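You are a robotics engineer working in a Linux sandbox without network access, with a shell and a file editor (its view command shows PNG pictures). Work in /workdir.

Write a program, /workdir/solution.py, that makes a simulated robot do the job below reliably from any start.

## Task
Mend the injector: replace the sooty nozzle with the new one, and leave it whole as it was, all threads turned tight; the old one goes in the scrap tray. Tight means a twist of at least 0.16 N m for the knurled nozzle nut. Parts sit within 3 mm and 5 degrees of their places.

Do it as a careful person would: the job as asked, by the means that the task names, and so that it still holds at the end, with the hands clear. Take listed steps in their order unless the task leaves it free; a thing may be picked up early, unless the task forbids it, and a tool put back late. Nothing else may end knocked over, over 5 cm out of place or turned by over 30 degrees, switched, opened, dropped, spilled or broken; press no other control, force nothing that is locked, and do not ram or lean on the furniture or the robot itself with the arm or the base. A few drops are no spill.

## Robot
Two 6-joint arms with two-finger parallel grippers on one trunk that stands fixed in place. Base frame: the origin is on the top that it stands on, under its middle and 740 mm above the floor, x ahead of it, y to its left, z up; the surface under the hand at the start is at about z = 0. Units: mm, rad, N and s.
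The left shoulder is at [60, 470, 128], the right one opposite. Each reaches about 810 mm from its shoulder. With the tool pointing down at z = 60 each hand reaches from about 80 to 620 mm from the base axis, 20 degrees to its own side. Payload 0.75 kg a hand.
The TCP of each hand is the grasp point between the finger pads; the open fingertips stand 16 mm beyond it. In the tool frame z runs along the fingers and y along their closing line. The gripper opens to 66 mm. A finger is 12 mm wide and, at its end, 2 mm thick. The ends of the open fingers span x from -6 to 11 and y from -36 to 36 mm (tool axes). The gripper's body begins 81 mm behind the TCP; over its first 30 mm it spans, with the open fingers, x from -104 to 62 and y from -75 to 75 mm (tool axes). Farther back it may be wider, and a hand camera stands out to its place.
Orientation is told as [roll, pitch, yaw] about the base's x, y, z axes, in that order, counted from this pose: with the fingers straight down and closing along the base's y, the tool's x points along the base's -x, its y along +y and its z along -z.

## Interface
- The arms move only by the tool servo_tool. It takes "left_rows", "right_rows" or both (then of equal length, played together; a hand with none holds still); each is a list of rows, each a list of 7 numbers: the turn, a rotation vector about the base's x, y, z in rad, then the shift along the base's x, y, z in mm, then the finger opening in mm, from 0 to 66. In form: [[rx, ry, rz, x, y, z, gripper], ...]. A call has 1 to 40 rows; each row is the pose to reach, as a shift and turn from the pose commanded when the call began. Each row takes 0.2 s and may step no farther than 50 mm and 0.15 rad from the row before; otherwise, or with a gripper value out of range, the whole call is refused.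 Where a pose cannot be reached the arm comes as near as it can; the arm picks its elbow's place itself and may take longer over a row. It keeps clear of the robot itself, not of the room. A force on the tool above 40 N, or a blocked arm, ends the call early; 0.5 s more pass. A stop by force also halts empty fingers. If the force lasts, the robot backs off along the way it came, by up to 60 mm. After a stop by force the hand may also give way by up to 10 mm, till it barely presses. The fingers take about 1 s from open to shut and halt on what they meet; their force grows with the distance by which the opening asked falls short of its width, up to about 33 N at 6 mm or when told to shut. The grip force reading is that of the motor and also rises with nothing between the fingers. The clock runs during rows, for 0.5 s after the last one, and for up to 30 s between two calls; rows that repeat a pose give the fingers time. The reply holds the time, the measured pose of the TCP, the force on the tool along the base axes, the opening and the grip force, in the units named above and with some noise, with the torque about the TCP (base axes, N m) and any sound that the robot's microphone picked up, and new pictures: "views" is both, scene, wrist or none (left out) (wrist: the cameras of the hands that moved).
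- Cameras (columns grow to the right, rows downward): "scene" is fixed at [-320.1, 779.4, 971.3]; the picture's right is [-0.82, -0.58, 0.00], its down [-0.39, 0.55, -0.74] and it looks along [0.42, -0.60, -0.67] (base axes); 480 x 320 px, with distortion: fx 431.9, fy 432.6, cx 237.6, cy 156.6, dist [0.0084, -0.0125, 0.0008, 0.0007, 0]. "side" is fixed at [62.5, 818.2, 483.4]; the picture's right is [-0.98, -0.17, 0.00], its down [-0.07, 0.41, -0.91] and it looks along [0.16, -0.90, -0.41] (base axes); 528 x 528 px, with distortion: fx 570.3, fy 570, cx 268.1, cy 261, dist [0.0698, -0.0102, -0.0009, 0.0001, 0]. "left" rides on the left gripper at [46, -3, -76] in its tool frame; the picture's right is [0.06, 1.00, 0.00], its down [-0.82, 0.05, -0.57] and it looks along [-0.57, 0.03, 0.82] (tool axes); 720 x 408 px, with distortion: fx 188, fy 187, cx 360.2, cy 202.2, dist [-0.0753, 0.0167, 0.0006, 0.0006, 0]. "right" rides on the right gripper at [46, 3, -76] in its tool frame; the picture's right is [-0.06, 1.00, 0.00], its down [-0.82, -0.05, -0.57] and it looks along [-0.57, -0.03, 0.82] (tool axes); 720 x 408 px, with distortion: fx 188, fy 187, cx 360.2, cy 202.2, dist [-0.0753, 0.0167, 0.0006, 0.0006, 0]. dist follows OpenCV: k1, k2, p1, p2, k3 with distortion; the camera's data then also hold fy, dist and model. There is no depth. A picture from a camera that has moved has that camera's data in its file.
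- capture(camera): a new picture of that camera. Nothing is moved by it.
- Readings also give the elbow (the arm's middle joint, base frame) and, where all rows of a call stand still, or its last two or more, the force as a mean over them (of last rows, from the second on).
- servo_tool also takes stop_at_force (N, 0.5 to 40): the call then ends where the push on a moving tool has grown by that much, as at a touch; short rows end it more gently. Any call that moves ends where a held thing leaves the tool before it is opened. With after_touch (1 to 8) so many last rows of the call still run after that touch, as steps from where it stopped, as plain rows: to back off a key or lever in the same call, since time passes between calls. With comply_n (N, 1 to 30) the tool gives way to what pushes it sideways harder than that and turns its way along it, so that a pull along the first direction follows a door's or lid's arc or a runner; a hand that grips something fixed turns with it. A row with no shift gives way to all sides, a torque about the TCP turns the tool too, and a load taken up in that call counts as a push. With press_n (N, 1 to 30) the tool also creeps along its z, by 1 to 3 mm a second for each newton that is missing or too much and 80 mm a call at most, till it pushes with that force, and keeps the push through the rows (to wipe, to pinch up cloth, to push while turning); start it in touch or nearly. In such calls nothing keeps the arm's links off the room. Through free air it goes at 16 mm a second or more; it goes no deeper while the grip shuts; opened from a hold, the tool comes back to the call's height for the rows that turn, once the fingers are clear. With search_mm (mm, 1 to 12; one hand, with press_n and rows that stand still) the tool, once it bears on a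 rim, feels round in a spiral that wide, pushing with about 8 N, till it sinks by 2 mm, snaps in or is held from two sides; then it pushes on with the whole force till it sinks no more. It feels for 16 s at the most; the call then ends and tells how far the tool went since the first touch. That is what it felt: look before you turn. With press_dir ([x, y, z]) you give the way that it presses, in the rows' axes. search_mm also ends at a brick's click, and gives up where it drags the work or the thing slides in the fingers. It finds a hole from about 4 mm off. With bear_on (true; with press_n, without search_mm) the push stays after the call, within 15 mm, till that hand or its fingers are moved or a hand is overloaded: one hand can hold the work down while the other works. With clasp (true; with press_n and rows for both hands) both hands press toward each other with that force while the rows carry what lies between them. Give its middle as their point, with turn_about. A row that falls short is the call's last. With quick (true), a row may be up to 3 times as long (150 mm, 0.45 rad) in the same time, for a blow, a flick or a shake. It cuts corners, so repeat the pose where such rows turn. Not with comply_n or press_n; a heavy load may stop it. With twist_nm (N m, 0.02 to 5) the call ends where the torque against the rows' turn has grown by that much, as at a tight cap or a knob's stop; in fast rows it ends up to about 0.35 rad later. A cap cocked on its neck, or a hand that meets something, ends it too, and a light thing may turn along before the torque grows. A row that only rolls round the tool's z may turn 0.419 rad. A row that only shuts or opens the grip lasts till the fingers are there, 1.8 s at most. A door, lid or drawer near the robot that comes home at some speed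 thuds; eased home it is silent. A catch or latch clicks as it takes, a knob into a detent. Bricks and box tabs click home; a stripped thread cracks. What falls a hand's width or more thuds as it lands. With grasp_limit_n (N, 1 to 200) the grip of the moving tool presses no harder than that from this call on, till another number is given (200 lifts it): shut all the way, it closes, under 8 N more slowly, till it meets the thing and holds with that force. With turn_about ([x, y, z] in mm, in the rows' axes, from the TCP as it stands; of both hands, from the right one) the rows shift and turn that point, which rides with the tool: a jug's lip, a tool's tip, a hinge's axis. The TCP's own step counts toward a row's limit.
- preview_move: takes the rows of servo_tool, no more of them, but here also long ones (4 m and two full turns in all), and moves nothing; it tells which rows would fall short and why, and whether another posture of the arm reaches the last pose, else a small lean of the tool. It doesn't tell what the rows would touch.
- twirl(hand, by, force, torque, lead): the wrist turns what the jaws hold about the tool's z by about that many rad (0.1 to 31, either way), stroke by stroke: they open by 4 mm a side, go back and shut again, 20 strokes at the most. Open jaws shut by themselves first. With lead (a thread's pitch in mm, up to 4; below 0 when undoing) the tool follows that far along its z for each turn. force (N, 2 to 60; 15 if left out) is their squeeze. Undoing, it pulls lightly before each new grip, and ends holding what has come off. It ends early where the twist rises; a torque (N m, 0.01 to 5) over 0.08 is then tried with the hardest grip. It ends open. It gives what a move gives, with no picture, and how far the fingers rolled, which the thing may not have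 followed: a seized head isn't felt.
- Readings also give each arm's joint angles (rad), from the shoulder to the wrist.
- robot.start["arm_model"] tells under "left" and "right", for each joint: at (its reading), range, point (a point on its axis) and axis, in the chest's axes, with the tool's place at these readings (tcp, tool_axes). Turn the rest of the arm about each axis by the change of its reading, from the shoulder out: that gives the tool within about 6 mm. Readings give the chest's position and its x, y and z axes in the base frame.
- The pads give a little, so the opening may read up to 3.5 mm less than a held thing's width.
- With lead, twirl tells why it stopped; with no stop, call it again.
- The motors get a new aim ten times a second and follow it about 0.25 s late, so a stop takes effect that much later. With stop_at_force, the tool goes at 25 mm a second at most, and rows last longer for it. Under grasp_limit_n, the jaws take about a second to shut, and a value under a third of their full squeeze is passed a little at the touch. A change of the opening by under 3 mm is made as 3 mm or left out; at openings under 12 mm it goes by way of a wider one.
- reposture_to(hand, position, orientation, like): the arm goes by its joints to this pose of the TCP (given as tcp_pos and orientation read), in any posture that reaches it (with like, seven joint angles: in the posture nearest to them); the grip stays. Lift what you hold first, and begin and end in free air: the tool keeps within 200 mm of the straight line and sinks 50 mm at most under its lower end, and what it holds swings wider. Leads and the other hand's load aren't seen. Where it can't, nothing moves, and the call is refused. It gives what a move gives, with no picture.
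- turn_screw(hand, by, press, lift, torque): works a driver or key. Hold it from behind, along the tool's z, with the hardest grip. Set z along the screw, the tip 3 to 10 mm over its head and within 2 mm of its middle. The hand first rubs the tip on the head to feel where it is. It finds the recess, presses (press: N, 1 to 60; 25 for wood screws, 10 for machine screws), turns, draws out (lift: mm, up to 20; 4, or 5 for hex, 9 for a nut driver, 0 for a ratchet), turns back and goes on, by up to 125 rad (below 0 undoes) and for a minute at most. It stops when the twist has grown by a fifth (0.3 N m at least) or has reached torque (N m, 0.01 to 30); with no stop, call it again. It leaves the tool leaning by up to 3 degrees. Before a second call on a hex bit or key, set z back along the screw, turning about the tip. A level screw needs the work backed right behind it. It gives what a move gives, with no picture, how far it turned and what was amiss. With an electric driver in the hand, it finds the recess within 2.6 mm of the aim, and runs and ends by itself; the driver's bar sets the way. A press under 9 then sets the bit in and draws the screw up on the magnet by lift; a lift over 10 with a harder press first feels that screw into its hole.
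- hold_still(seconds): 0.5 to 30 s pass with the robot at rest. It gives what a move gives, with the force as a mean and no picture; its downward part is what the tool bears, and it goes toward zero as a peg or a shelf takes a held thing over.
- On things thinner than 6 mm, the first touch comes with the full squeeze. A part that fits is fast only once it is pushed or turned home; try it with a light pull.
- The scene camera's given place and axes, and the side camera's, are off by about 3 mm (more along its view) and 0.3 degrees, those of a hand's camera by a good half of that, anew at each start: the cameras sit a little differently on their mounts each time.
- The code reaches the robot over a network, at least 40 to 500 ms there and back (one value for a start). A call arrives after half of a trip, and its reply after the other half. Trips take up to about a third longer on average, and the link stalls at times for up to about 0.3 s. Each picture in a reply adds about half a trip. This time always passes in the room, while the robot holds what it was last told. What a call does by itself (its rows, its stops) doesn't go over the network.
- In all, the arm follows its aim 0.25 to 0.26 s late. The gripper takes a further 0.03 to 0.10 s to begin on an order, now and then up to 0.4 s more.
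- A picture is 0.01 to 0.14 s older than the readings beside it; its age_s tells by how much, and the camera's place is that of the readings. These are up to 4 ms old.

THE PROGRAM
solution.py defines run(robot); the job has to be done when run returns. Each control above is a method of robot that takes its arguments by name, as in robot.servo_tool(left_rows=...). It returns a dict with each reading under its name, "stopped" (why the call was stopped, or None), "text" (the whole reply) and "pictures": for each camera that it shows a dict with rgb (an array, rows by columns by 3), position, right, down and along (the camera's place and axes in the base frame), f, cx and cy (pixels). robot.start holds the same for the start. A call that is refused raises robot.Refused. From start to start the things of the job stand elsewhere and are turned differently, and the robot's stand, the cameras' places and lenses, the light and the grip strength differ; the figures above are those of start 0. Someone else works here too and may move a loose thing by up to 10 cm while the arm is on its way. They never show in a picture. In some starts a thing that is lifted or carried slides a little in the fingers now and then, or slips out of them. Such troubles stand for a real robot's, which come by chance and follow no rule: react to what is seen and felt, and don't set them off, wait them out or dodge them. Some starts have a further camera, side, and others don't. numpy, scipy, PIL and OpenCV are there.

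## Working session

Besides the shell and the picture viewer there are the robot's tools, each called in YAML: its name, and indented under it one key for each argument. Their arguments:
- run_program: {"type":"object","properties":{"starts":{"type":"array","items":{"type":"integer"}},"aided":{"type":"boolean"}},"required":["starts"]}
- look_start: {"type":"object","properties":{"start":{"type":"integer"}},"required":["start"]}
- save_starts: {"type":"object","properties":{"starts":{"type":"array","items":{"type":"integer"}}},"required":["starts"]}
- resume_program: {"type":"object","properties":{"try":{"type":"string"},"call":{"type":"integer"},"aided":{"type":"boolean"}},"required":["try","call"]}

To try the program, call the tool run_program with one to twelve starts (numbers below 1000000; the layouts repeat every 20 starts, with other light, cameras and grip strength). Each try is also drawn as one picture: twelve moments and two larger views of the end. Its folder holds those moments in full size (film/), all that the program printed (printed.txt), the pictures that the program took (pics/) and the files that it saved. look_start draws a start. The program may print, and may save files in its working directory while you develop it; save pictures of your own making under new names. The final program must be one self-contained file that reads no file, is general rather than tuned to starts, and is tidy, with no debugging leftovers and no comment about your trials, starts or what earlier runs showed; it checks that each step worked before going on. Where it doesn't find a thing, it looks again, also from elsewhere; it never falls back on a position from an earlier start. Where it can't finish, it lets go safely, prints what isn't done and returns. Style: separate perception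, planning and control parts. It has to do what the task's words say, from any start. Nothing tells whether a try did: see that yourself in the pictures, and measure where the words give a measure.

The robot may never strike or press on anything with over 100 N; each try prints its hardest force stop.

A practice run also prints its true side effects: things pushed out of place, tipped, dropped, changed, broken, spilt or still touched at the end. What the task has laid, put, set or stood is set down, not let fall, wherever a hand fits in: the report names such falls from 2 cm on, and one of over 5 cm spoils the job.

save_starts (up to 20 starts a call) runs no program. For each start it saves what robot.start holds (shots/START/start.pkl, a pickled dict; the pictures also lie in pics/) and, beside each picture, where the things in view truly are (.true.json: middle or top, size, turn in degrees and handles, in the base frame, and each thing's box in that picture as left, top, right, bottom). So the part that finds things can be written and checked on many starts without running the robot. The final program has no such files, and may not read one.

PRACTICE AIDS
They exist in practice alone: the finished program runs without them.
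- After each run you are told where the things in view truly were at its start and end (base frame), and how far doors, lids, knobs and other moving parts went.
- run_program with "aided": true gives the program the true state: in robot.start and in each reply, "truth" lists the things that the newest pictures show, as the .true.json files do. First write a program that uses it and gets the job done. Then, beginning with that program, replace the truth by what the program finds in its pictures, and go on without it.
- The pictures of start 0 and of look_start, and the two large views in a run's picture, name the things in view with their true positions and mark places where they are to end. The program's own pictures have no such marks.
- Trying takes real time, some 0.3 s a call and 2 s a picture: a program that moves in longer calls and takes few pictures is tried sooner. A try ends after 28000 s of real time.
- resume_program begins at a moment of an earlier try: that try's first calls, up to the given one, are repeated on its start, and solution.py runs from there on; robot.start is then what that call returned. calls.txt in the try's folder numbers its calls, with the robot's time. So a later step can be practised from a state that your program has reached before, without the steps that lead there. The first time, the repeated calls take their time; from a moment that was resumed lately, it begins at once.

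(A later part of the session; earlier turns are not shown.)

```bash
cd /workdir; cat src/00_head.py src/10_shapes.py src/20_view.py
```

```text
"""Replace the sooty nozzle of the injector with the new one.

The program has three parts. Perception fits outline models of the vise, the
parts and the fingers to the pictures. Planning picks hands, places and paths.
Control moves the soft arms and carries out and checks each step.
Units are mm, rad, N and s; poses are given in the base frame.
"""
import copy
import itertools
from collections import namedtuple
from functools import lru_cache, partial

import cv2
import numpy as np
from scipy.spatial.transform import Rotation


# --------------------------------------------------------------------------
# Geometry
# --------------------------------------------------------------------------

UP = np.array([0.0, 0.0, 1.0])
TOOL_DOWN = np.diag([-1.0, 1.0, -1.0])
LEVER = np.array([200.0, 200.0, 200.0, 1.0, 1.0, 1.0])  # weighs a turn against a shift


def unit(v):
    return v / np.maximum(np.linalg.norm(v, axis=-1, keepdims=True), 1e-12)


def turn(rotvec):
    return Rotation.from_rotvec(np.array(rotvec, float)).as_matrix()


def rotvec(matrix):
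    return Rotation.from_matrix(matrix).as_rotvec()


def turn_between(a, b):
    """The smallest turn that takes the direction a to the direction b."""
    axis = np.cross(a, b)
    if np.linalg.norm(axis) < 1e-9 and np.dot(a, b) < 0:
        return turn(np.pi * unit(np.cross(a, np.eye(3)[np.argmin(np.abs(a))])))
    return turn(unit(axis) * np.arctan2(np.linalg.norm(axis), np.dot(a, b)))


def angle_between(a, b):
    return float(np.arctan2(np.linalg.norm(np.cross(a, b)), np.dot(a, b)))


def wrap(angle):
    return (angle + np.pi) % (2 * np.pi) - np.pi


def skew(v):
    return np.array([[0, -v[2], v[1]], [v[2], 0, -v[0]], [-v[1], v[0], 0.0]])


def symmetric(matrix):
    return (matrix + matrix.T) / 2


def spread(tilt, shift, pivot=(0, 0, 0)):
    """Covariance of a small motion (turn, shift) from its standard deviations, with the turns about the pivot."""
    root = np.diag(np.r_[np.ones(3) * tilt, np.ones(3) * shift])
    root[3:, :3] = skew(pivot) @ root[:3, :3]
    return root @ root.T


class Pose:
    """A rigid placement: axes R (as columns) and origin p."""

    def __init__(self, R=None, p=(0, 0, 0)):
        self.R = np.eye(3) if R is None else np.array(R, float)
        self.p = np.array(p, float)

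    def __matmul__(self, other):
        return Pose(self.R @ other.R, self.apply(other.p))

    @property
    def axis(self):
        return self.R[:, 2]

    def apply(self, points):
        return np.asarray(points, float) @ self.R.T + self.p

    def local(self, points):
        return (np.asarray(points, float) - self.p) @ self.R

    def inverse(self):
        return Pose(self.R.T, -self.p @ self.R)

    def nudged(self, motion):
        """Turned about its origin by motion[:3] and shifted by motion[3:]."""
        return Pose(turn(motion[:3]) @ self.R, self.p + motion[3:])

    def shifted(self, shift):
        return Pose(self.R, self.p + shift)

    def motion_to(self, other):
        return np.r_[rotvec(other.R @ self.R.T), other.p - self.p]


def stood(pose):
    """The pose set upright on the table."""
    return Pose(turn(UP * np.arctan2(pose.R[1, 0], pose.R[0, 0])), pose.p * [1, 1, 0])


# --------------------------------------------------------------------------
# Perception: shapes and their outlines
# --------------------------------------------------------------------------

# A cue mixes red, green and blue so that a shape is higher than what is behind it.
ANY = (0.0, 0.0, 0.0)
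BLUE = (-1.0, 0.0, 1.0)
DARK = (-0.3, -0.5, -0.7)
BRIGHT = (0.9, 0.2, 0.0)
COPPER = (1.1, -1.2, -0.3)
RED = (0.5, -1.2, 0.0)
GLINT = (0.0, 0.3, 0.9)


class Outline:
    """Points on a contour, with tangent, outward normal, cue, weight and an outward offset in pixels."""

    FIELDS = ("points", "tangents", "normals", "offsets", "cues", "weights")

    def __init__(self, points, tangents, normals, offsets=0.0, cues=ANY, weights=1.0):
        count = len(points)
        self.points = np.reshape(points, (count, 3))
        self.tangents = np.broadcast_to(tangents, (count, 3))
        self.normals = np.broadcast_to(normals, (count, 3))
        self.offsets = np.broadcast_to(offsets, count)
        self.cues = np.broadcast_to(cues, (count, 3))
        self.weights = np.broadcast_to(weights, count)

    def __len__(self):
        return len(self.points)

    def __getitem__(self, keep):
        return Outline(*(getattr(self, name)[keep] for name in self.FIELDS))

    @classmethod
    def join(cls, pieces):
        pieces = [cls(np.zeros((0, 3)), UP, UP)] + list(pieces)
        return cls(*(np.concatenate([getattr(piece, name) for piece in pieces]) for name in cls.FIELDS))

    def styled(self, cues, weights):
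        return Outline(self.points, self.tangents, self.normals, self.offsets, cues, weights)

    def placed(self, pose):
        return Outline(pose.apply(self.points), self.tangents @ pose.R.T, self.normals @ pose.R.T,
                       self.offsets, self.cues, self.weights)


def midpoints(count):
    return (np.arange(count) + 0.5) / count


class Box:
    """An upright box with rounded edges."""

    def __init__(self, low, high, cue=ANY, weight=1.0, spacing=5.0, rounding=1.0):
        self.low, self.high = np.array(low, float), np.array(high, float)
        self.cue, self.weight, self.spacing, self.rounding = cue, weight, spacing, rounding

    def outline(self, eye):
        low, high = self.low + self.rounding, self.high - self.rounding
        pieces = []
        for a, b, c in ((0, 1, 2), (1, 2, 0), (2, 0, 1)):
            along = low[a] + (high[a] - low[a]) * (0.03 + 0.94 * midpoints(int((high[a] - low[a]) / self.spacing) + 1))
            for sign_b, sign_c in ((-1, -1), (-1, 1), (1, -1), (1, 1)):
                corner = np.where([sign_b > 0, sign_c > 0], high[[b, c]], low[[b, c]])
                sight = corner - eye[[b, c]]
                normal = unit(np.array([-sight[1], sight[0]]))
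                if normal[0] * sign_b * normal[1] * sign_c > 0:
                    normal *= np.sign(normal[0] * sign_b)
                    points, normals = np.zeros((len(along), 3)), np.zeros(3)
                    points[:, a], points[:, [b, c]] = along, corner + self.rounding * normal
                    normals[[b, c]] = normal
                    pieces.append(Outline(points, np.eye(3)[a], normals))
        return Outline.join(pieces)

    def hides(self, eye, points, margin):
        """Whether the box, grown sideways by the margin, lies between the eye and each point."""
        grow = np.array([margin, margin, min(margin, 0)])
        rays = points - eye + 1e-9
        ends = np.stack([(self.low - grow - eye) / rays, (self.high + grow - eye) / rays])
        enter, leave = ends.min(0).max(1), ends.max(0).min(1)
        return (enter < leave) & (enter < 1) & (leave > 0)


class Lathe:
    """A solid of revolution round z; its profile of (height, radius) runs from foot to top.

    Creases are the indices of profile corners whose rims show inside the silhouette.
    """

    def __init__(self, profile, cue=ANY, weight=1.0, spacing=2.5, creases=(), centre=(0, 0)):
        self.profile = np.array(profile, float)
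        self.cue, self.weight, self.spacing, self.creases = cue, weight, spacing, creases
        self.centre = np.r_[centre, 0.0]
        steps = np.diff(self.profile, axis=0)
        self.slopes = np.r_[-np.pi / 2, np.arctan2(-steps[:, 1], steps[:, 0]), np.pi / 2]

    def outline(self, eye):
        eye = eye - self.centre
        reach, bearing = max(np.hypot(*eye[:2]), 1e-6), np.arctan2(eye[1], eye[0])
        pieces = []
        for i, (height, radius) in enumerate(self.profile):
            pieces.append(self._rim(i, height, radius, reach, bearing, eye[2]))
            if i + 1 < len(self.profile):
                pieces += self._flanks(i, reach, bearing, eye[2])
        outline = Outline.join(pieces)
        outline.points += self.centre
        return outline

    def _rim(self, i, height, radius, reach, bearing, eye_height):
        offsets = (midpoints(max(8, int(2 * np.pi * radius / self.spacing))) - 0.5) * 2 * np.pi
        below, above = (np.cos(slope) * (reach * np.cos(offsets) - radius) + np.sin(slope) * (eye_height - height) > 0
                       for slope in self.slopes[i:i + 2])
        shown = (below != above) & (self.slopes[i] < self.slopes[i + 1])
        if i in self.creases:
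            shown |= below & above
        angles = bearing + offsets[shown]
        radial = np.c_[np.cos(angles), np.sin(angles), 0 * angles]
        slope = self.slopes[i:i + 2].mean()
        return Outline(radial * radius + UP * height, np.cross(UP, radial), radial * np.cos(slope) + UP * np.sin(slope))

    def _flanks(self, i, reach, bearing, eye_height):
        (z0, r0), (z1, r1), slope = self.profile[i], self.profile[i + 1], self.slopes[i + 1]
        cosine = (r0 + np.tan(slope) * (z0 - eye_height)) / reach
        if z1 - z0 < 1.5 or abs(cosine) > 0.98:
            return []
        pieces = []
        for angle in bearing + np.arccos(cosine) * np.array([-1, 1]):
            radial = np.array([np.cos(angle), np.sin(angle), 0])
            foot, top = radial * r0 + UP * z0, radial * r1 + UP * z1
            seen = np.linalg.norm(np.cross(top - foot, unit(
                np.array([reach * np.cos(bearing), reach * np.sin(bearing), eye_height]) - foot)))
            along = midpoints(int(seen / self.spacing) + 1)[:, None]
            pieces.append(Outline(foot + along * (top - foot), unit(top - foot),
                                  radial * np.cos(slope) + UP * np.sin(slope)))
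        return pieces

    def hides(self, eye, points, margin):
        """Whether the solid, grown sideways by the margin, lies between the eye and each point."""
        heights, radii = self.profile.T
        start, rays = eye - self.centre, points - eye + 1e-9
        flat = (rays[:, :2] ** 2).sum(1)
        nearest = -(rays[:, :2] @ start[:2]) / flat
        half = np.sqrt(np.maximum(nearest ** 2 - (start[:2] @ start[:2] - (radii.max() + margin) ** 2) / flat, 0))
        caps = (heights[[0, -1], None] + np.array([[0.2], [-0.2]]) - start[2]) / rays[:, 2]
        enter = np.maximum(np.maximum(nearest - half, caps.min(0)), 0)
        leave = np.minimum(np.minimum(nearest + half, caps.max(0)), 1)
        hidden = enter < leave
        along = enter[hidden, None] + (leave - enter)[hidden, None] * midpoints(24)
        probes = start + along[..., None] * rays[hidden, None]
        inside = np.hypot(probes[..., 0], probes[..., 1]) < np.interp(probes[..., 2], heights, radii) + margin
        hidden[hidden] = inside.any(1)
        return hidden


class Ring:
    """A thin bright line round z, where a chamfer or a groove catches the light when seen from above."""

    def __init__(self, height, radius, weight=1.0, spacing=1.5):
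        self.height, self.radius = height, radius
        self.cue, self.weight, self.spacing = GLINT, weight, spacing

    def outline(self, eye):
        if angle_between(eye - UP * self.height, UP) > 1.0:
            return Outline.join([])
        angles = np.arctan2(eye[1], eye[0]) + (midpoints(int(2.6 * self.radius / self.spacing)) - 0.5) * 2.6
        radial = np.c_[np.cos(angles), np.sin(angles), 0 * angles]
        points = radial * self.radius + UP * self.height
        return Outline.join(Outline(points, np.cross(UP, radial), side * (radial - UP), 1.1) for side in (-1, 1))

    def hides(self, eye, points, margin):
        return np.zeros(len(points), bool)


class Wire:
    """A chain of straight edges, each with a direction that points out of the body."""

    def __init__(self, corners, normals, cue=ANY, weight=1.0, spacing=2.0):
        self.corners, self.normals = np.array(corners, float), np.array(normals, float)
        self.cue, self.weight, self.spacing = cue, weight, spacing

    def outline(self, eye):
        pieces = []
        for start, end, normal in zip(self.corners, self.corners[1:], self.normals):
            along = 0.1 + 0.8 * midpoints(int(np.linalg.norm(end - start) / self.spacing) + 3)[:, None]
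            pieces.append(Outline(start + along * (end - start), unit(end - start), normal))
        return Outline.join(pieces)

    def hides(self, eye, points, margin):
        return np.zeros(len(points), bool)


class Model:
    """Shapes that move as one. Shapes without weight only hide the others."""

    def __init__(self, *shapes):
        self.shapes = shapes

    def __add__(self, other):
        return Model(*self.shapes, *other.shapes)

    def outline(self, eye):
        outline = Outline.join(shape.outline(eye).styled(shape.cue, shape.weight)
                               for shape in self.shapes if shape.weight > 0)
        short = outline.points + unit(eye - outline.points) * 0.8
        hidden = np.zeros(len(outline), bool)
        for shape in self.shapes:
            margin = -0.3 if shape.weight > 0 else 0.5
            hidden |= shape.hides(eye, short, margin)
        return outline[~hidden]

    def hides(self, eye, points, margin):
        return np.any([shape.hides(eye, points, margin) for shape in self.shapes], axis=0)


# --------------------------------------------------------------------------
# Perception: pictures and the fitting of models
# --------------------------------------------------------------------------

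TABLE_COLOUR = np.array([0.75, 0.56, 0.42], np.float32)
WORK_AREA = np.array([[x, y, 0.0] for x in range(40, 441, 10) for y in range(-340, 341, 10)])
EDGE_CONTRAST = 0.04


def sample(image, pixels, mode=cv2.INTER_LINEAR):
    """The image's values at an array of pixels of shape (rows, columns, 2)."""
    return cv2.remap(image, np.ascontiguousarray(pixels, np.float32), None, mode, borderMode=cv2.BORDER_REPLICATE)


class View:
    """A picture with its camera's pose, its colours balanced on the table."""

    def __init__(self, picture, pose=None):
        self.rgb = np.asarray(picture["rgb"])
        self.focal = np.array([picture["f"], picture.get("fy", picture["f"])], float)
        self.centre = np.array([picture["cx"], picture["cy"]], float)
        self.dist = np.array(picture.get("dist", np.zeros(5)), float)
        self.pose = pose or self.given_pose(picture)
        self.free = np.ones(self.rgb.shape[:2], np.uint8)
        self.blockers = []
        self.image = self.rgb.astype(np.float32) * (TABLE_COLOUR / self._table_colour())
        self._slopes = {}

    @staticmethod
    def given_pose(picture):
        axes = np.array([picture["right"], picture["down"], picture["along"]], float).T
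        return Pose(Rotation.from_matrix(axes).as_matrix(), picture["position"])

    def _table_colour(self):
        pixels = self.project(WORK_AREA[self.sees(WORK_AREA)]).round().astype(int)
        colours = self.rgb[pixels[:, 1], pixels[:, 0]].astype(np.float32) + 1
        red, green, blue = colours.T
        lit = red > 0.5 * np.percentile(np.r_[red, 0], 75)
        wooden = lit & (red > 1.12 * blue) & (red < 1.75 * green) & (green > blue)
        if wooden.sum() < 20:
            return TABLE_COLOUR * max(float(np.percentile(self.rgb, 75)), 20.0) * 1.5
        return np.median(colours[wooden], axis=0)

    def project(self, points):
        local = self.pose.local(points)
        flat = np.clip(local[..., :2] / np.maximum(local[..., 2:], 1e-3), -4, 4)
        x, y = flat[..., 0], flat[..., 1]
        k1, k2, p1, p2, k3 = self.dist
        r2 = x * x + y * y
        gain = 1 + r2 * (k1 + r2 * (k2 + r2 * k3))
        bent = np.stack([x * gain + 2 * p1 * x * y + p2 * (r2 + 2 * x * x),
                         y * gain + p1 * (r2 + 2 * y * y) + 2 * p2 * x * y], -1)
        return bent * self.focal + self.centre

    def rays(self, pixels):
        matrix = np.array([[self.focal[0], 0, self.centre[0]], [0, self.focal[1], self.centre[1]], [0, 0, 1]])
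        flat = cv2.undistortPoints(np.reshape(pixels, (-1, 1, 2)).astype(float), matrix, self.dist)[:, 0]
        return unit(np.c_[flat, np.ones(len(flat))] @ self.pose.R.T)

    def on_level(self, pixels, height):
        """Where the rays of these pixels meet the level plane at this height."""
        rays = self.rays(pixels)
        return self.pose.p + rays * ((height - self.pose.p[2]) / np.minimum(rays[:, 2], -1e-3))[:, None]

    def sees(self, points):
        """Whether each point lies in the picture and is hidden by nothing known."""
        local, pixels = self.pose.local(points), self.project(points).round().astype(int)
        seen = np.hypot(local[:, 0], local[:, 1]) < 1.2 * local[:, 2] * np.hypot(*(self.centre / self.focal))
        seen &= (pixels >= 3).all(1) & (pixels < np.array(self.free.shape[::-1]) - 3).all(1)
        seen[seen] = self.free[pixels[seen, 1], pixels[seen, 0]] > 0
        for model, pose in self.blockers:
            seen &= ~model.hides(pose.local(self.pose.p), pose.local(points), 1.0)
        return seen

    def slopes(self, blur):
        """The blurred image's slopes along the columns and the rows."""
        if blur not in self._slopes:
            smooth = cv2.GaussianBlur(self.image, (0, 0), blur)
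            gain = np.hypot(blur, 1) / 2
            self._slopes[blur] = [cv2.Sobel(smooth, -1, dx, 1 - dx, ksize=1, scale=gain) for dx in (1, 0)]
        return self._slopes[blur]


def respond(slopes, cues):
    """The edge strength of colour slopes (..., points, 3) for each point's cue."""
    return np.where(cues.any(-1), (slopes * cues).sum(-1), 0.7 * np.linalg.norm(slopes, axis=-1))


class Trace:
    """A model's visible outline in a view, and how it moves there with the model."""

    def __init__(self, view, model, pose):
        outline = model.outline(pose.local(view.pose.p)).placed(pose)
        self.view, self.outline = view, outline[view.sees(outline.points)]
        points = self.outline.points
        self.pixels = view.project(points)
        by_shift = np.stack([view.project(points + 0.05 * e) - self.pixels for e in np.eye(3)], -1) / 0.05
        self.motion = np.concatenate([np.cross((points - pose.p)[:, None], by_shift), by_shift], -1)
        tangents = unit(np.einsum("nij,nj->ni", by_shift, self.outline.tangents))
        normals = np.c_[tangents[:, 1], -tangents[:, 0]]
        outward = np.einsum("ni,nij,nj->n", normals, by_shift, self.outline.normals)
        self.normals = normals * np.where(outward < 0, -1, 1)[:, None]
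        self.pixels += self.normals * self.outline.offsets[:, None]
        self.across = np.einsum("ni,nij->nj", self.normals, self.motion)

    def scores(self, motions, blur):
        """How well the outline lies on edges after each of these small motions."""
        pixels = self.pixels + (motions @ self.motion.reshape(-1, 6).T).reshape(len(motions), -1, 2)
        normals = self.normals.astype(np.float32)
        slopes = sum(sample(slope, pixels) * -normals[:, [i]] for i, slope in enumerate(self.view.slopes(blur)))
        strength = np.maximum(respond(slopes, self.outline.cues.astype(np.float32)), 0)
        return (strength / (strength + EDGE_CONTRAST)) @ self.outline.weights

    def edges(self, reach):
        """For each point, how far out the best edge within reach lies, and its strength."""
        steps = np.arange(-reach - 1, reach + 1.01, 0.5)
        line = self.pixels + steps[:, None, None] * self.normals
        sideways = self.normals[:, ::-1] * [1, -1]
        profile = sum(sample(self.view.image, line + k * sideways, cv2.INTER_CUBIC) for k in (-1, 0, 1)) / 3
        shade = np.clip(profile.mean((0, 2)) / TABLE_COLOUR.mean(), 0.25, 1)
        strength = respond(profile[:-2] - profile[2:], self.outline.cues) / np.sqrt(shade)
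        before, here, after = strength[:-2], strength[1:-1], strength[2:]
        peaks = np.where((here >= before) & (here >= after), np.maximum(here, 0), 0)
        best = (peaks * np.exp(-0.5 * (steps[2:-2, None] / reach) ** 2)).argmax(0), np.arange(len(self.pixels))
        bend = np.minimum(before[best] - 2 * here[best] + after[best], -1e-9)
        return steps[2:-2][best[0]] + 0.25 * np.clip((before[best] - after[best]) / bend, -2, 2), peaks[best]


class Fit:
    """A model's fitted pose with its covariance, and the share of its outline that was found."""

    def __init__(self, pose, covariance, support=0.0, count=0, merit=-np.inf):
        self.pose, self.covariance = pose, covariance
        self.support, self.count, self.merit = support, count, merit


def refine(view, model, expected, covariance, pose=None, reaches=(3, 2, 2)):
    """Draw the model's outline onto the nearest edges, held to the expected pose by the covariance."""
    pose, stiffness = pose or expected, np.zeros((7, 7))
    stiffness[:6, :6], stiffness[6, 6] = np.linalg.inv(covariance), 1 / 0.15 ** 2
    for reach in reaches:
        trace = Trace(view, model, pose)
        if len(trace.pixels) < 6:
            return Fit(expected, covariance)
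        offsets, strength = trace.edges(reach)
        clear = np.clip(strength / EDGE_CONTRAST - 0.25, 0, 1)
        # The last unknown is a swelling of the whole outline, as blur and glare make it.
        effect = np.c_[trace.across, np.ones(len(offsets))]
        so_far, step = np.r_[expected.motion_to(pose), 0], np.zeros(7)
        for tolerance in np.geomspace(reach / 2, 0.5, 5):
            misses = offsets - effect @ step
            weights = trace.outline.weights * clear / (1 + (misses / tolerance) ** 2) ** 2 / 0.6 ** 2
            information = effect.T @ (effect * weights[:, None]) + stiffness
            step = np.linalg.solve(information, effect.T @ (weights * offsets) - stiffness @ so_far)
        pose = pose.nudged(step[:6])
    found = trace.outline.weights @ (clear * np.exp(-0.5 * ((offsets - effect @ step) / 0.6) ** 2))
    strain = (so_far + step) @ stiffness @ (so_far + step)
    return Fit(pose, symmetric(np.linalg.inv(information)[:6, :6]), found / trace.outline.weights.sum(),
               len(offsets), found - 0.5 * strain)


def search(view, model, expected, covariance, tries=3):
    """Find the model anywhere within the covariance: anneal random guesses, then refine the best."""
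    random = np.random.default_rng(0)
    trace = Trace(view, model, expected)
    if len(trace.pixels) < 6:
        return Fit(expected, covariance)
    root = np.linalg.cholesky(covariance)
    # Guesses are drawn along the directions in which the outline moves most and least.
    _, pixels_per_sigma, modes = np.linalg.svd(trace.motion.reshape(-1, 6) @ root, full_matrices=False)
    pixels_per_sigma /= np.sqrt(len(trace.pixels))
    to_motion = modes @ root.T
    fits = [refine(view, model, expected, covariance)]
    for _ in range(tries):
        guesses = random.normal(size=(1200 if pixels_per_sigma[0] > 3 else 300, 6)) * 1.2
        for blur, jitter in ((2.0, 2.0), (2.0, 1.4), (1.2, 1.0), (1.2, 0.7), (0.7, 0.5), (0.7, 0.0)):
            merits = trace.scores(guesses @ to_motion, blur) - 0.3 * (guesses ** 2).sum(1)
            best = guesses[np.argsort(-merits)[:30]]
            guesses = np.repeat(best, 10, axis=0)
            guesses += random.normal(size=guesses.shape) * np.minimum(jitter / (pixels_per_sigma + 1e-9), 0.5)
        fits.append(refine(view, model, expected, covariance, expected.nudged(best[0] @ to_motion)))
    return max(fits, key=lambda fit: fit.merit)
```

```bash
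cd /workdir; cat src/30_things.py src/40_survey.py
```

```text
# --------------------------------------------------------------------------
# Perception: models of the things
# --------------------------------------------------------------------------

VISE_SIZE = (83.0, 115.0)
PLATE_HEIGHT = 9.85
TRAY_SIZE = (130.0, 100.0)

# The vise's frame lies on the table under the injector, with x toward the fixed jaw.
VISE = Model(
    Box((-41.5, -57.5, 0), (41.5, 57.5, PLATE_HEIGHT), BLUE),
    Box((0.5, -29.7, 9.85), (24, 29.7, 41.6), weight=0),
    Box((-23.5, -29.7, 11.9), (1.2, 29.7, 41.6), DARK, 0.5),
    *(Lathe([(9.85, 6.27), (11.15, 6.27), (15.0, 5.0)], BRIGHT, spacing=3.5, centre=(x, y))
      for x in (-28.95, 28.95) for y in (-46, 46)),
    Box((10, -7, 48), (36, 7, 62), weight=0),
    Box((-29, -26, 24), (-21, -14, 36), weight=0),
    Box((-29, 14, 24), (-21, 26, 36), weight=0),
    Lathe([(41.6, 12.8), (68.6, 12.8), (70, 10.7)], DARK, 0.3),
    Lathe([(71, 10.2), (82, 10.2)], weight=0))
STACK = Model(
    Lathe([(73.5, 14.22), (107, 14.22), (119, 13), (121, 11)], ANY, 0.3),
    Lathe([(120.9, 10.44), (132.5, 10.44), (133, 9.94)], COPPER, 1.5),
    Lathe([(133, 4.86), (142.6, 4.86), (147.6, 0.73)], DARK, 1.5, 1.5))
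TRAY_FLOOR = 4.0
TRAY_HULL = Model(Box((-65, -50, 0), (65, 50, 25), RED, rounding=2.0))
TRAY = Model(Box((-65, -50, 0), (65, 50, TRAY_FLOOR - 1), weight=0),
             *(Box((x, -50, 0), (x + 5, 50, 25), weight=0) for x in (-65, 60)),
             *(Box((-65, y, 0), (65, y + 5, 25), weight=0) for y in (-50, 45)))
TRUNK_RADIUS, ARM_BASE_RADIUS = 50.0, 110.0
THREAD_PITCH, THREAD_TURNS = 1.5, 4
THREAD_LENGTH = THREAD_PITCH * THREAD_TURNS
NUT_HOME = 73.0  # the height of the tight nut's foot
PAD_Z = 10.0  # where along the tool's z the pads take hold


def is_wood(colours):
    red, green, blue = np.moveaxis(colours + 0.01, -1, 0)
    return (red > 1.3 * blue) & (red > 1.12 * green) & (red < 1.62 * green) & (red > 0.2) & (blue < 0.8)


def is_blue(colours):
    return colours[..., 2] > 1.15 * colours[..., 0] + 0.02


def is_copper(colours):
    red, green, blue = np.moveaxis(colours + 0.01, -1, 0)
    return (red > 1.55 * green) & (green > 1.1 * blue)


def is_red(colours):
    red, green, blue = np.moveaxis(colours + 0.01, -1, 0)
    return (red > 1.65 * green) & (blue > 0.8 * green) & (red > 0.15)


def is_soot(colours):
    return (colours.mean(-1) < 0.32) & ~is_red(colours) & ~is_copper(colours)


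def is_steel(colours):
    return (colours.mean(-1) > 0.38) & ~is_red(colours) & ~is_copper(colours)


class Grip:
    """A way to hold a part: at this height along its axis, where it has this width, from this opening.

    That point lies at pad_x along the tool's x. The fingers close across the
    part, or from end to end if it lies too close to something for that.
    """

    def __init__(self, height, width, opening, pad_x, cost=0.0, endwise=False):
        self.height, self.width, self.opening, self.pad_x = height, width, opening, pad_x
        self.cost, self.endwise = cost, endwise

    def directions(self):
        """The directions that the part's axis can have in the tool frame, the most natural first."""
        if self.endwise:
            return np.array([[0, 1.0, 0], [0, -1.0, 0]])
        angles = np.radians(sorted(range(-180, 180, 10), key=abs))
        return -np.c_[np.sin(angles), 0 * angles, np.cos(angles)]

    def tool_pose(self, pose, axes):
        """The tool's pose, with these axes, that holds a part at this pose."""
        return Pose(axes, pose.apply(UP * self.height) - axes @ [self.pad_x, 0, PAD_Z])

    def squared(self, axis):
        """The direction in the tool frame into which shut fingers draw the part's axis."""
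        return unit(axis * ([0, 1, 0] if self.endwise else [1, 0, 1]))


class Part:
    """A round part of the injector. Its frame lies in the middle of its foot.

    Its foot is at the seat's height when it has been put on the injector. On
    its way there it is lined up at each of the stations; at the first it is
    clear of all below it. Once it is seated, the clear share of its outline
    must show. It is reversible if it can stand on either end.
    """

    def __init__(self, name, model, colour, clear_share, size, seat, stations, grip, reversible=False):
        self.name, self.model, self.colour, self.clear_share = name, model, colour, clear_share
        self.radius, self.height = size
        self.seat, self.stations, self.reversible = seat, stations, reversible
        height, width, pad_x = grip
        self.grips = (Grip(height, width, width + 24, pad_x), Grip(height, width, width + 12, pad_x, 12),
                      Grip(self.height / 2, self.height, self.height + 12, 2.5, 24, endwise=True))
        self.headroom = self.height - height + 22  # how far open fingers must rise from it to be clear
        self.pose = None  # None while it is not known
        self.last_place = None

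    def forget(self):
        self.pose, self.last_place = None, self.pose.p

    def middle(self, pose):
        return pose.apply(UP * self.height / 2)

    def rims(self):
        """Points round both ends of the cylinder that encloses the part."""
        angles = midpoints(10) * 2 * np.pi
        rim = np.c_[np.cos(angles), np.sin(angles), 0 * angles] * self.radius
        return np.r_[rim, rim + UP * self.height]

    def resting(self, point, tip=0.0, heading=0.0):
        """The pose with its middle over a point of the floor that it touches, tipped toward the heading."""
        axes = turn(UP * heading) @ turn([0, tip, 0])
        rise = self.radius * np.sin(tip) + self.height / 2 * abs(np.cos(tip))
        return Pose(axes, point + UP * rise - axes[:, 2] * self.height / 2)

    def ways_round(self, pose):
        """The pose, and the same one end for end if the part could be mistaken for that."""
        return [pose] + [pose @ Pose(turn([np.pi, 0, 0]), UP * self.height)] * self.reversible

    def lying(self, point, count, slant=0.0):
        return [self.resting(point, np.pi / 2 - slant, heading) for heading in midpoints(count) * 2 * np.pi]

    def doubt(self, pose, shift, heading):
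        """The covariance of a resting pose that is known to within this shift and heading."""
        propped = abs(np.sin(2 * angle_between(pose.axis, UP))) > 0.1
        tilt, rise = (0.12, 4.0) if propped else (0.006, 1.2)
        return spread([tilt, tilt, heading], [shift, shift, rise], pose.axis * self.height / 2)


def make_parts():
    spacer = Model(Lathe([(0, 9.4), (9.8, 9.4)], ANY, 1.0, 2.0, creases=(0, 1)),
                   Lathe([(9.8, 2.3), (16.2, 2.3), (16.8, 1.5)], ANY, 0.5, 1.2, creases=(0,)))
    sooty = Model(Lathe([(0, 9.25), (21.6, 9.25), (21.61, 4.6), (48.8, 4.6), (53.5, 0.5)], DARK, 1.0, 1.5))
    shiny = Model(Lathe([(0, 9.4), (21.6, 9.4)], ANY, 0.4, 1.5),
                  Lathe([(21.61, 4.6), (49.7, 4.6), (53.7, 0.5)], ANY, 0.7, 1.5, creases=(1,)),
                  Ring(21.5, 9.2), Ring(12.5, 9.25, 0.6))
    nut = Model(Lathe([(-0.001, 11.0), (0, 13.5), (1.2, 14.4), (34, 14.4), (35, 13.5), (45.1, 13.5), (48, 11.44),
                       (48.001, 5.45)], ANY, 1.0, 2.0, creases=(0, 5, 6, 7)))
    sleeve = Model(Lathe([(0, 10.44), (11.5, 10.44), (12, 9.94), (12.001, 5.6)], ANY, 1.0, 1.5, creases=(2, 3)))
    return (Part("spacer", spacer, is_steel, 0.56, (9.5, 17), 84, (100, 93), (7, 19, 2.5)),
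            Part("sooty nozzle", sooty, is_soot, 0.5, (9.5, 54), 94, (126, 114, 105), (34, 9, 2.0)),
            Part("new nozzle", shiny, is_steel, 0.4, (9.5, 54), 94, (126, 114, 105), (34, 9, 2.0)),
            Part("nut", nut, is_steel, 0.49, (14.5, 48), NUT_HOME + THREAD_LENGTH, (157, 126, 108), (23, 29, 0.0),
                 reversible=True),
            Part("sleeve", sleeve, is_copper, 0.5, (10.5, 12), 121, (158, 150), (7.5, 21, 2.5)))


# A finger's contour in the tool frame, with y counted outward from its pad.
FINGER = np.array([(16.73, 23.91, -32.58), (7.82, 0.08, 16.75), (-2.36, -0.06, 16.12), (-26.06, 6.5, -48.04)])
FINGER_SHADOW = np.array([(18.5, 110, -36), (18.5, 20, -34), *FINGER[1:3], (-33, 4, -68), (-20, 110, -75)])


def at_opening(corners, gap, side):
    return (corners + [0, gap / 2, 0]) * [1, side, 1]


def fingers(gap):
    return Model(*(Wire(at_opening(FINGER, gap, side), [(1, 0, 0), (0, -side, 0), (0, -side, 0)], DARK)
                   for side in (-1, 1)))


def mask_fingers(view, tool, gap):
    """Mark the part of a hand camera's picture that the gripper fills."""
    height, width = view.free.shape
    for side in (-1, 1):
        corners = at_opening(FINGER_SHADOW, gap, side)
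        border = np.concatenate([np.linspace(a, b, 12) for a, b in zip(corners[:4], corners[1:5])])
        pixels = view.project(tool.apply(border))
        edge = width * (side > 0)
        polygon = np.r_[pixels, [(pixels[-1, 0], height), (edge, height), (edge, pixels[0, 1])]]
        cv2.fillPoly(view.free, [polygon.round().astype(np.int32)], 0)
    view.free[int(0.92 * height):] = 0
    view.free = cv2.erode(view.free, np.ones((5, 5), np.uint8))


# --------------------------------------------------------------------------
# Perception: finding things on the table
# --------------------------------------------------------------------------

CELL = 4.0
GRID = np.stack(np.meshgrid(np.arange(-120, 680, CELL), np.arange(-560, 560, CELL), indexing="ij"), -1)
SEARCH_CENTRE, SEARCH_SPAN = np.array([240.0, 0.0]), np.array([300.0, 420.0])


def cells(points):
    """The grid's row and column under each point."""
    index = np.round((np.asarray(points)[..., :2] - GRID[0, 0]) / CELL).astype(int)
    return tuple(np.moveaxis(np.clip(index, 0, np.array(GRID.shape[:2]) - 1), -1, 0))


def top_down(view, height):
    """The picture laid on the grid at this height, and the cells that it sees."""
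    points = np.dstack([GRID, np.full(GRID.shape[:2], height)])
    seen = view.sees(points.reshape(-1, 3)).reshape(GRID.shape[:2])
    return sample(cv2.GaussianBlur(view.image, (0, 0), 0.8), view.project(points)), seen


def match_rectangle(inside, outside, size):
    """The best match of a rectangle with maps of what speaks for its inside and its surroundings.

    Returns its pose and the score, which is 1 for a perfect match.
    """
    best_score, best_pose = -np.inf, None
    span = np.arange(-26, 27) * CELL
    offsets = np.stack([*np.meshgrid(span, span, indexing="ij"), np.zeros((len(span),) * 2)], -1)
    for yaw in np.arange(0, np.pi, np.pi / 36):
        beyond = (np.abs(offsets @ turn(UP * yaw))[..., :2] - np.array(size) / 2).max(-1)
        core = np.clip(0.5 - beyond / CELL, 0, 1)
        border = (beyond < 16) * (1 - core)
        scores = (cv2.filter2D(np.float32(inside), -1, core / core.sum(), borderType=cv2.BORDER_CONSTANT)
                  + cv2.filter2D(np.float32(outside), -1, border / border.sum(), borderType=cv2.BORDER_CONSTANT)) / 2
        cell = np.unravel_index(scores.argmax(), scores.shape)
        if scores[cell] > best_score:
            best_score, best_pose = scores[cell], Pose(turn(UP * yaw), (*GRID[cell], 0))
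    return best_pose, best_score


def fit_vise(view, guess, doubt, tries):
    """The better fit of the vise with the injector, one way round or the other."""
    return max((search(view, VISE + STACK, guess.nudged(np.r_[UP * yaw, 0, 0, 0]), doubt, tries) for yaw in (0, np.pi)),
               key=lambda fit: fit.merit)


def find_vise(view):
    """The fit of the vise to a blue plate with wood round it, or None."""
    colours, seen = top_down(view, 10)
    blue, wood = is_blue(colours) & seen, is_wood(colours) & seen
    guess, score = match_rectangle(2.0 * blue - wood, wood - 0.5 * (seen & ~wood), VISE_SIZE)
    if score < 0.4:
        return None
    fit = fit_vise(view, guess, spread([0.04, 0.04, 0.08], [6, 6, 5]), 2)
    return fit if fit.support > 0.35 and fit.count > 60 else None


def fit_tray(view, guess, shift):
    fit = search(view, TRAY_HULL, guess, spread([0.004, 0.004, 0.012 * shift], [shift, shift, 1.0]))
    return fit if fit.support > 0.45 and fit.count > 20 else None


def find_tray(view):
    """The fit of the tray to a red patch, or None."""
    colours, seen = top_down(view, 21)
    red = is_red(colours) & seen
    wood = is_wood(colours) & seen & ~red
    guess, score = match_rectangle(red - 0.7 * wood, 0.5 * wood - red, TRAY_SIZE)
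    return fit_tray(view, guess, 8) if score > 0.3 else None


def chart_table(views):
    """The cells that show bare wood, and those that something large covers."""
    votes = np.zeros(GRID.shape[:2])
    for view in views:
        colours, seen = top_down(view, 0)
        votes += seen * np.where(is_wood(colours), 1, -0.8)
    covered = cv2.morphologyEx(np.uint8(votes < 0), cv2.MORPH_OPEN, disc(12))
    covered = cv2.morphologyEx(cv2.dilate(covered, disc(20)) & (votes < 0), cv2.MORPH_CLOSE, disc(36)) > 0
    return (votes > 0) & ~covered, covered


def disc(radius):
    size = 2 * int(round(radius / CELL)) + 1
    return cv2.getStructuringElement(cv2.MORPH_ELLIPSE, (size, size))


def bare_pixels(view, covered):
    """The pixels in which nothing that is known stands before the table or the tray's floor."""
    height, width = view.free.shape
    pixels = np.stack(np.meshgrid(np.arange(1, width, 3), np.arange(1, height, 3)), -1)
    floor = view.on_level(pixels, TRAY_FLOOR)
    bare = view.sees(floor) & ~covered[cells(floor)] & (np.abs(floor[:, :2] - SEARCH_CENTRE) < SEARCH_SPAN).all(1)
    bare = cv2.resize(np.uint8(bare).reshape(pixels.shape[:2]), (width, height), interpolation=cv2.INTER_NEAREST)
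    return cv2.erode(bare, np.ones((7, 7), np.uint8)) > 0


def find_spots(view, covered):
    """The middles of the small patches that stand out from the table, clearest first."""
    bare = bare_pixels(view, covered)
    if bare.sum() < 500:
        return []
    smooth = np.sqrt(cv2.GaussianBlur(view.image, (0, 0), 0.8))
    share = cv2.GaussianBlur(np.float32(bare), (0, 0), 12)[..., None] + 1e-6
    filled = np.where(bare[..., None], smooth, cv2.GaussianBlur(smooth * bare[..., None], (0, 0), 12) / share)
    ground = cv2.medianBlur(np.uint8(np.clip(filled * 200, 0, 255)), 61).astype(np.float32) / 200
    tint = np.log((smooth + 0.05) / (ground + 0.05))
    relief = np.abs(cv2.Laplacian(cv2.GaussianBlur(smooth.mean(-1), (0, 0), 1.0), -1)) / (ground.mean(-1) + 0.05)
    strength = 2 * np.abs(tint[..., 2] - tint[..., 0]) + 0.3 * np.abs(tint.mean(-1)) + 4 * relief
    level = np.median(strength[bare])
    strength = cv2.GaussianBlur(strength * bare, (0, 0), 1.2)
    marked = cv2.morphologyEx(np.uint8(strength > 0.06 + 1.6 * level), cv2.MORPH_CLOSE, np.ones((5, 5), np.uint8))
    count, labels = cv2.connectedComponents(marked)
    spots = []
    for label in range(1, count):
        rows, columns = np.nonzero(labels == label)
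        if len(rows) >= 20 and cv2.distanceTransform(np.uint8(labels == label), cv2.DIST_L2, 3).max() > 2:
            spots.append((float(strength[rows, columns].sum()), np.array([columns.mean(), rows.mean()])))
    return [middle for _, middle in sorted(spots, key=lambda spot: -spot[0])]


def appearance(view, part, pose):
    """Whether most of the part shows at this pose in its own colour, and how much round it is neither table nor known."""
    eye, rims = view.pose.p, view.project(pose.apply(part.rims()))
    pixels = np.stack(np.meshgrid(*np.linspace(rims.min(0) - 8, rims.max(0) + 8, 60).T), -1)
    colours = sample(view.image, pixels).reshape(-1, 3)
    rays = view.rays(pixels) * (np.linalg.norm(part.middle(pose) - eye) - part.radius)
    inside, near = (part.model.hides(pose.local(eye), pose.local(eye + 3 * rays), margin) for margin in (-0.5, 2))
    seen = view.sees(eye + rays)
    own, around = seen & inside, seen & ~near
    if own.sum() <= 0.55 * inside.sum() or not around.any():
        return False, 1.0
    shade = np.clip(np.median(colours[around, 0]) / TABLE_COLOUR[0], 0.45, 1.1)
    foreign = view.sees(view.on_level(pixels, 0)) & ~is_wood(colours) & ~is_red(colours)
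    red = is_red(colours[own] / shade) & (colours[own, 0] > 0.25 * shade)
    return part.colour(colours[own] / shade).mean() > 0.17 and red.mean() < 0.15, foreign[around].mean()


def credit(fit):
    """How much speaks for the fit of a resting part. One that stands has less freedom to fit by chance."""
    return (fit.support + 0.1 * (abs(fit.pose.axis[2]) > 0.9)) * min(fit.count / 25, 1)


def fit_resting(view, part, point, shift, tries, slants=(0,)):
    """The best fit of the part at about this point of the floor: standing, on its head, or lying at these slants."""
    guesses = part.ways_round(part.resting(point))
    guesses += [guess for slant in slants for guess in part.lying(point, 8, slant)]
    sight = point + UP * part.radius - view.pose.p
    fits = []
    for guess in guesses:
        guess = guess.shifted(sight * [1, 1, 0] * (part.middle(guess)[2] - point[2] - part.radius) / sight[2])
        lengthwise = np.r_[0, 0, 0, guess.axis * [1, 1, 0] * part.height / 5]
        doubt = part.doubt(guess, shift, 0.25) + np.outer(lengthwise, lengthwise)
        fits.append(search(view, part.model, guess, doubt, tries))
    return max(fits, key=credit)


def sight_part(views, part, covered, floor):
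    """The places at which the part's middle may be, judging by the spots in the views, the most likely first."""
    sightings = []
    for index, view in enumerate(views):
        for middle in find_spots(view, covered)[:7]:
            level = floor(view.on_level(middle, part.radius)[0])
            fit = fit_resting(view, part, view.on_level(middle, level + part.radius)[0] - UP * part.radius, 5, 1)
            right, foreign = appearance(view, part, fit.pose)
            weight = credit(fit) - 0.25 - 0.5 * foreign
            if right and weight > 0:
                sightings.append((weight, index, part.middle(fit.pose)))
    places = []
    for weight, index, point in sorted(sightings, key=lambda sighting: -sighting[0]):
        near = [votes for first, votes in places if np.linalg.norm(first - point) < 18]
        near[0].setdefault(index, weight) if near else places.append((point, {index: weight}))
    return [point for point, _ in sorted(places, key=lambda place: -sum(place[1].values()))]


def settled(part, pose):
    """The pose with the part's axis exactly upright or level, if it is nearly so."""
    axis = unit(pose.axis * ([0, 0, 1] if abs(pose.axis[2]) > 0.7 else [1, 1, 0]))
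    axis = axis if angle_between(axis, pose.axis) < 0.25 else pose.axis
    return Pose(turn_between(UP, axis), part.middle(pose) - axis * part.height / 2)


def confirm(view, part, pose, shift, least=0.4):
    """The pose in which a close view shows the part within about this shift of the given pose, or None."""
    fits = [search(view, part.model, way, part.doubt(way, shift, 0.03 * shift)) for way in part.ways_round(pose)]
    fit = max(fits, key=lambda fit: fit.support + 0.02 * (fit is fits[0]))
    return settled(part, fit.pose) if fit.support > least else None


def confirm_seated(view, part, seats):
    """The pose in which a close view shows the part on the injector at one of these seats, or None."""
    fit = max((search(view, part.model, seat, part.doubt(seat, 0.8, 0.03)) for seat in seats), key=lambda f: f.merit)
    centred = np.linalg.norm((part.middle(fit.pose) - seats[0].p)[:2]) < 2.1
    return settled(part, fit.pose) if centred and fit.support > part.clear_share else None


def identify(view, part, point, slants):
    """The pose in which a close view shows the part at about this point of the floor, or None."""
    pose = confirm(view, part, settled(part, fit_resting(view, part, point, 6, 2, slants).pose), 2, 0.43)
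    right, foreign = (False, 1.0) if pose is None else appearance(view, part, pose)
    return pose if right and foreign < 0.3 else None


def fit_held(view, part, grip, gripped, tool):
    """The fit of a part that was gripped at this pose and may since have slid and tipped between the pads, or None."""
    closing, along = tool.R[:, 1], -tool.axis if grip.endwise else gripped.axis
    across, fits = np.cross(closing, along), []
    for slide in np.arange(0, part.height - grip.height + 2, 6):
        tipping = np.r_[closing, np.cross(gripped.axis, closing) * (grip.height + slide)]
        modes = np.array([0.035 * tipping, np.r_[0, 0, 0, 3 * along], np.r_[0, 0, 0, (0.8 + abs(across[2])) * across]])
        fit = search(view, part.model, gripped.shifted(-slide * along), modes.T @ modes + spread(0.008, 0.3), 2)
        fits.append((fit.support - 0.004 * slide, fit))
    score, fit = max(fits, key=lambda option: option[0])
    return fit if score > 0.35 else None
```

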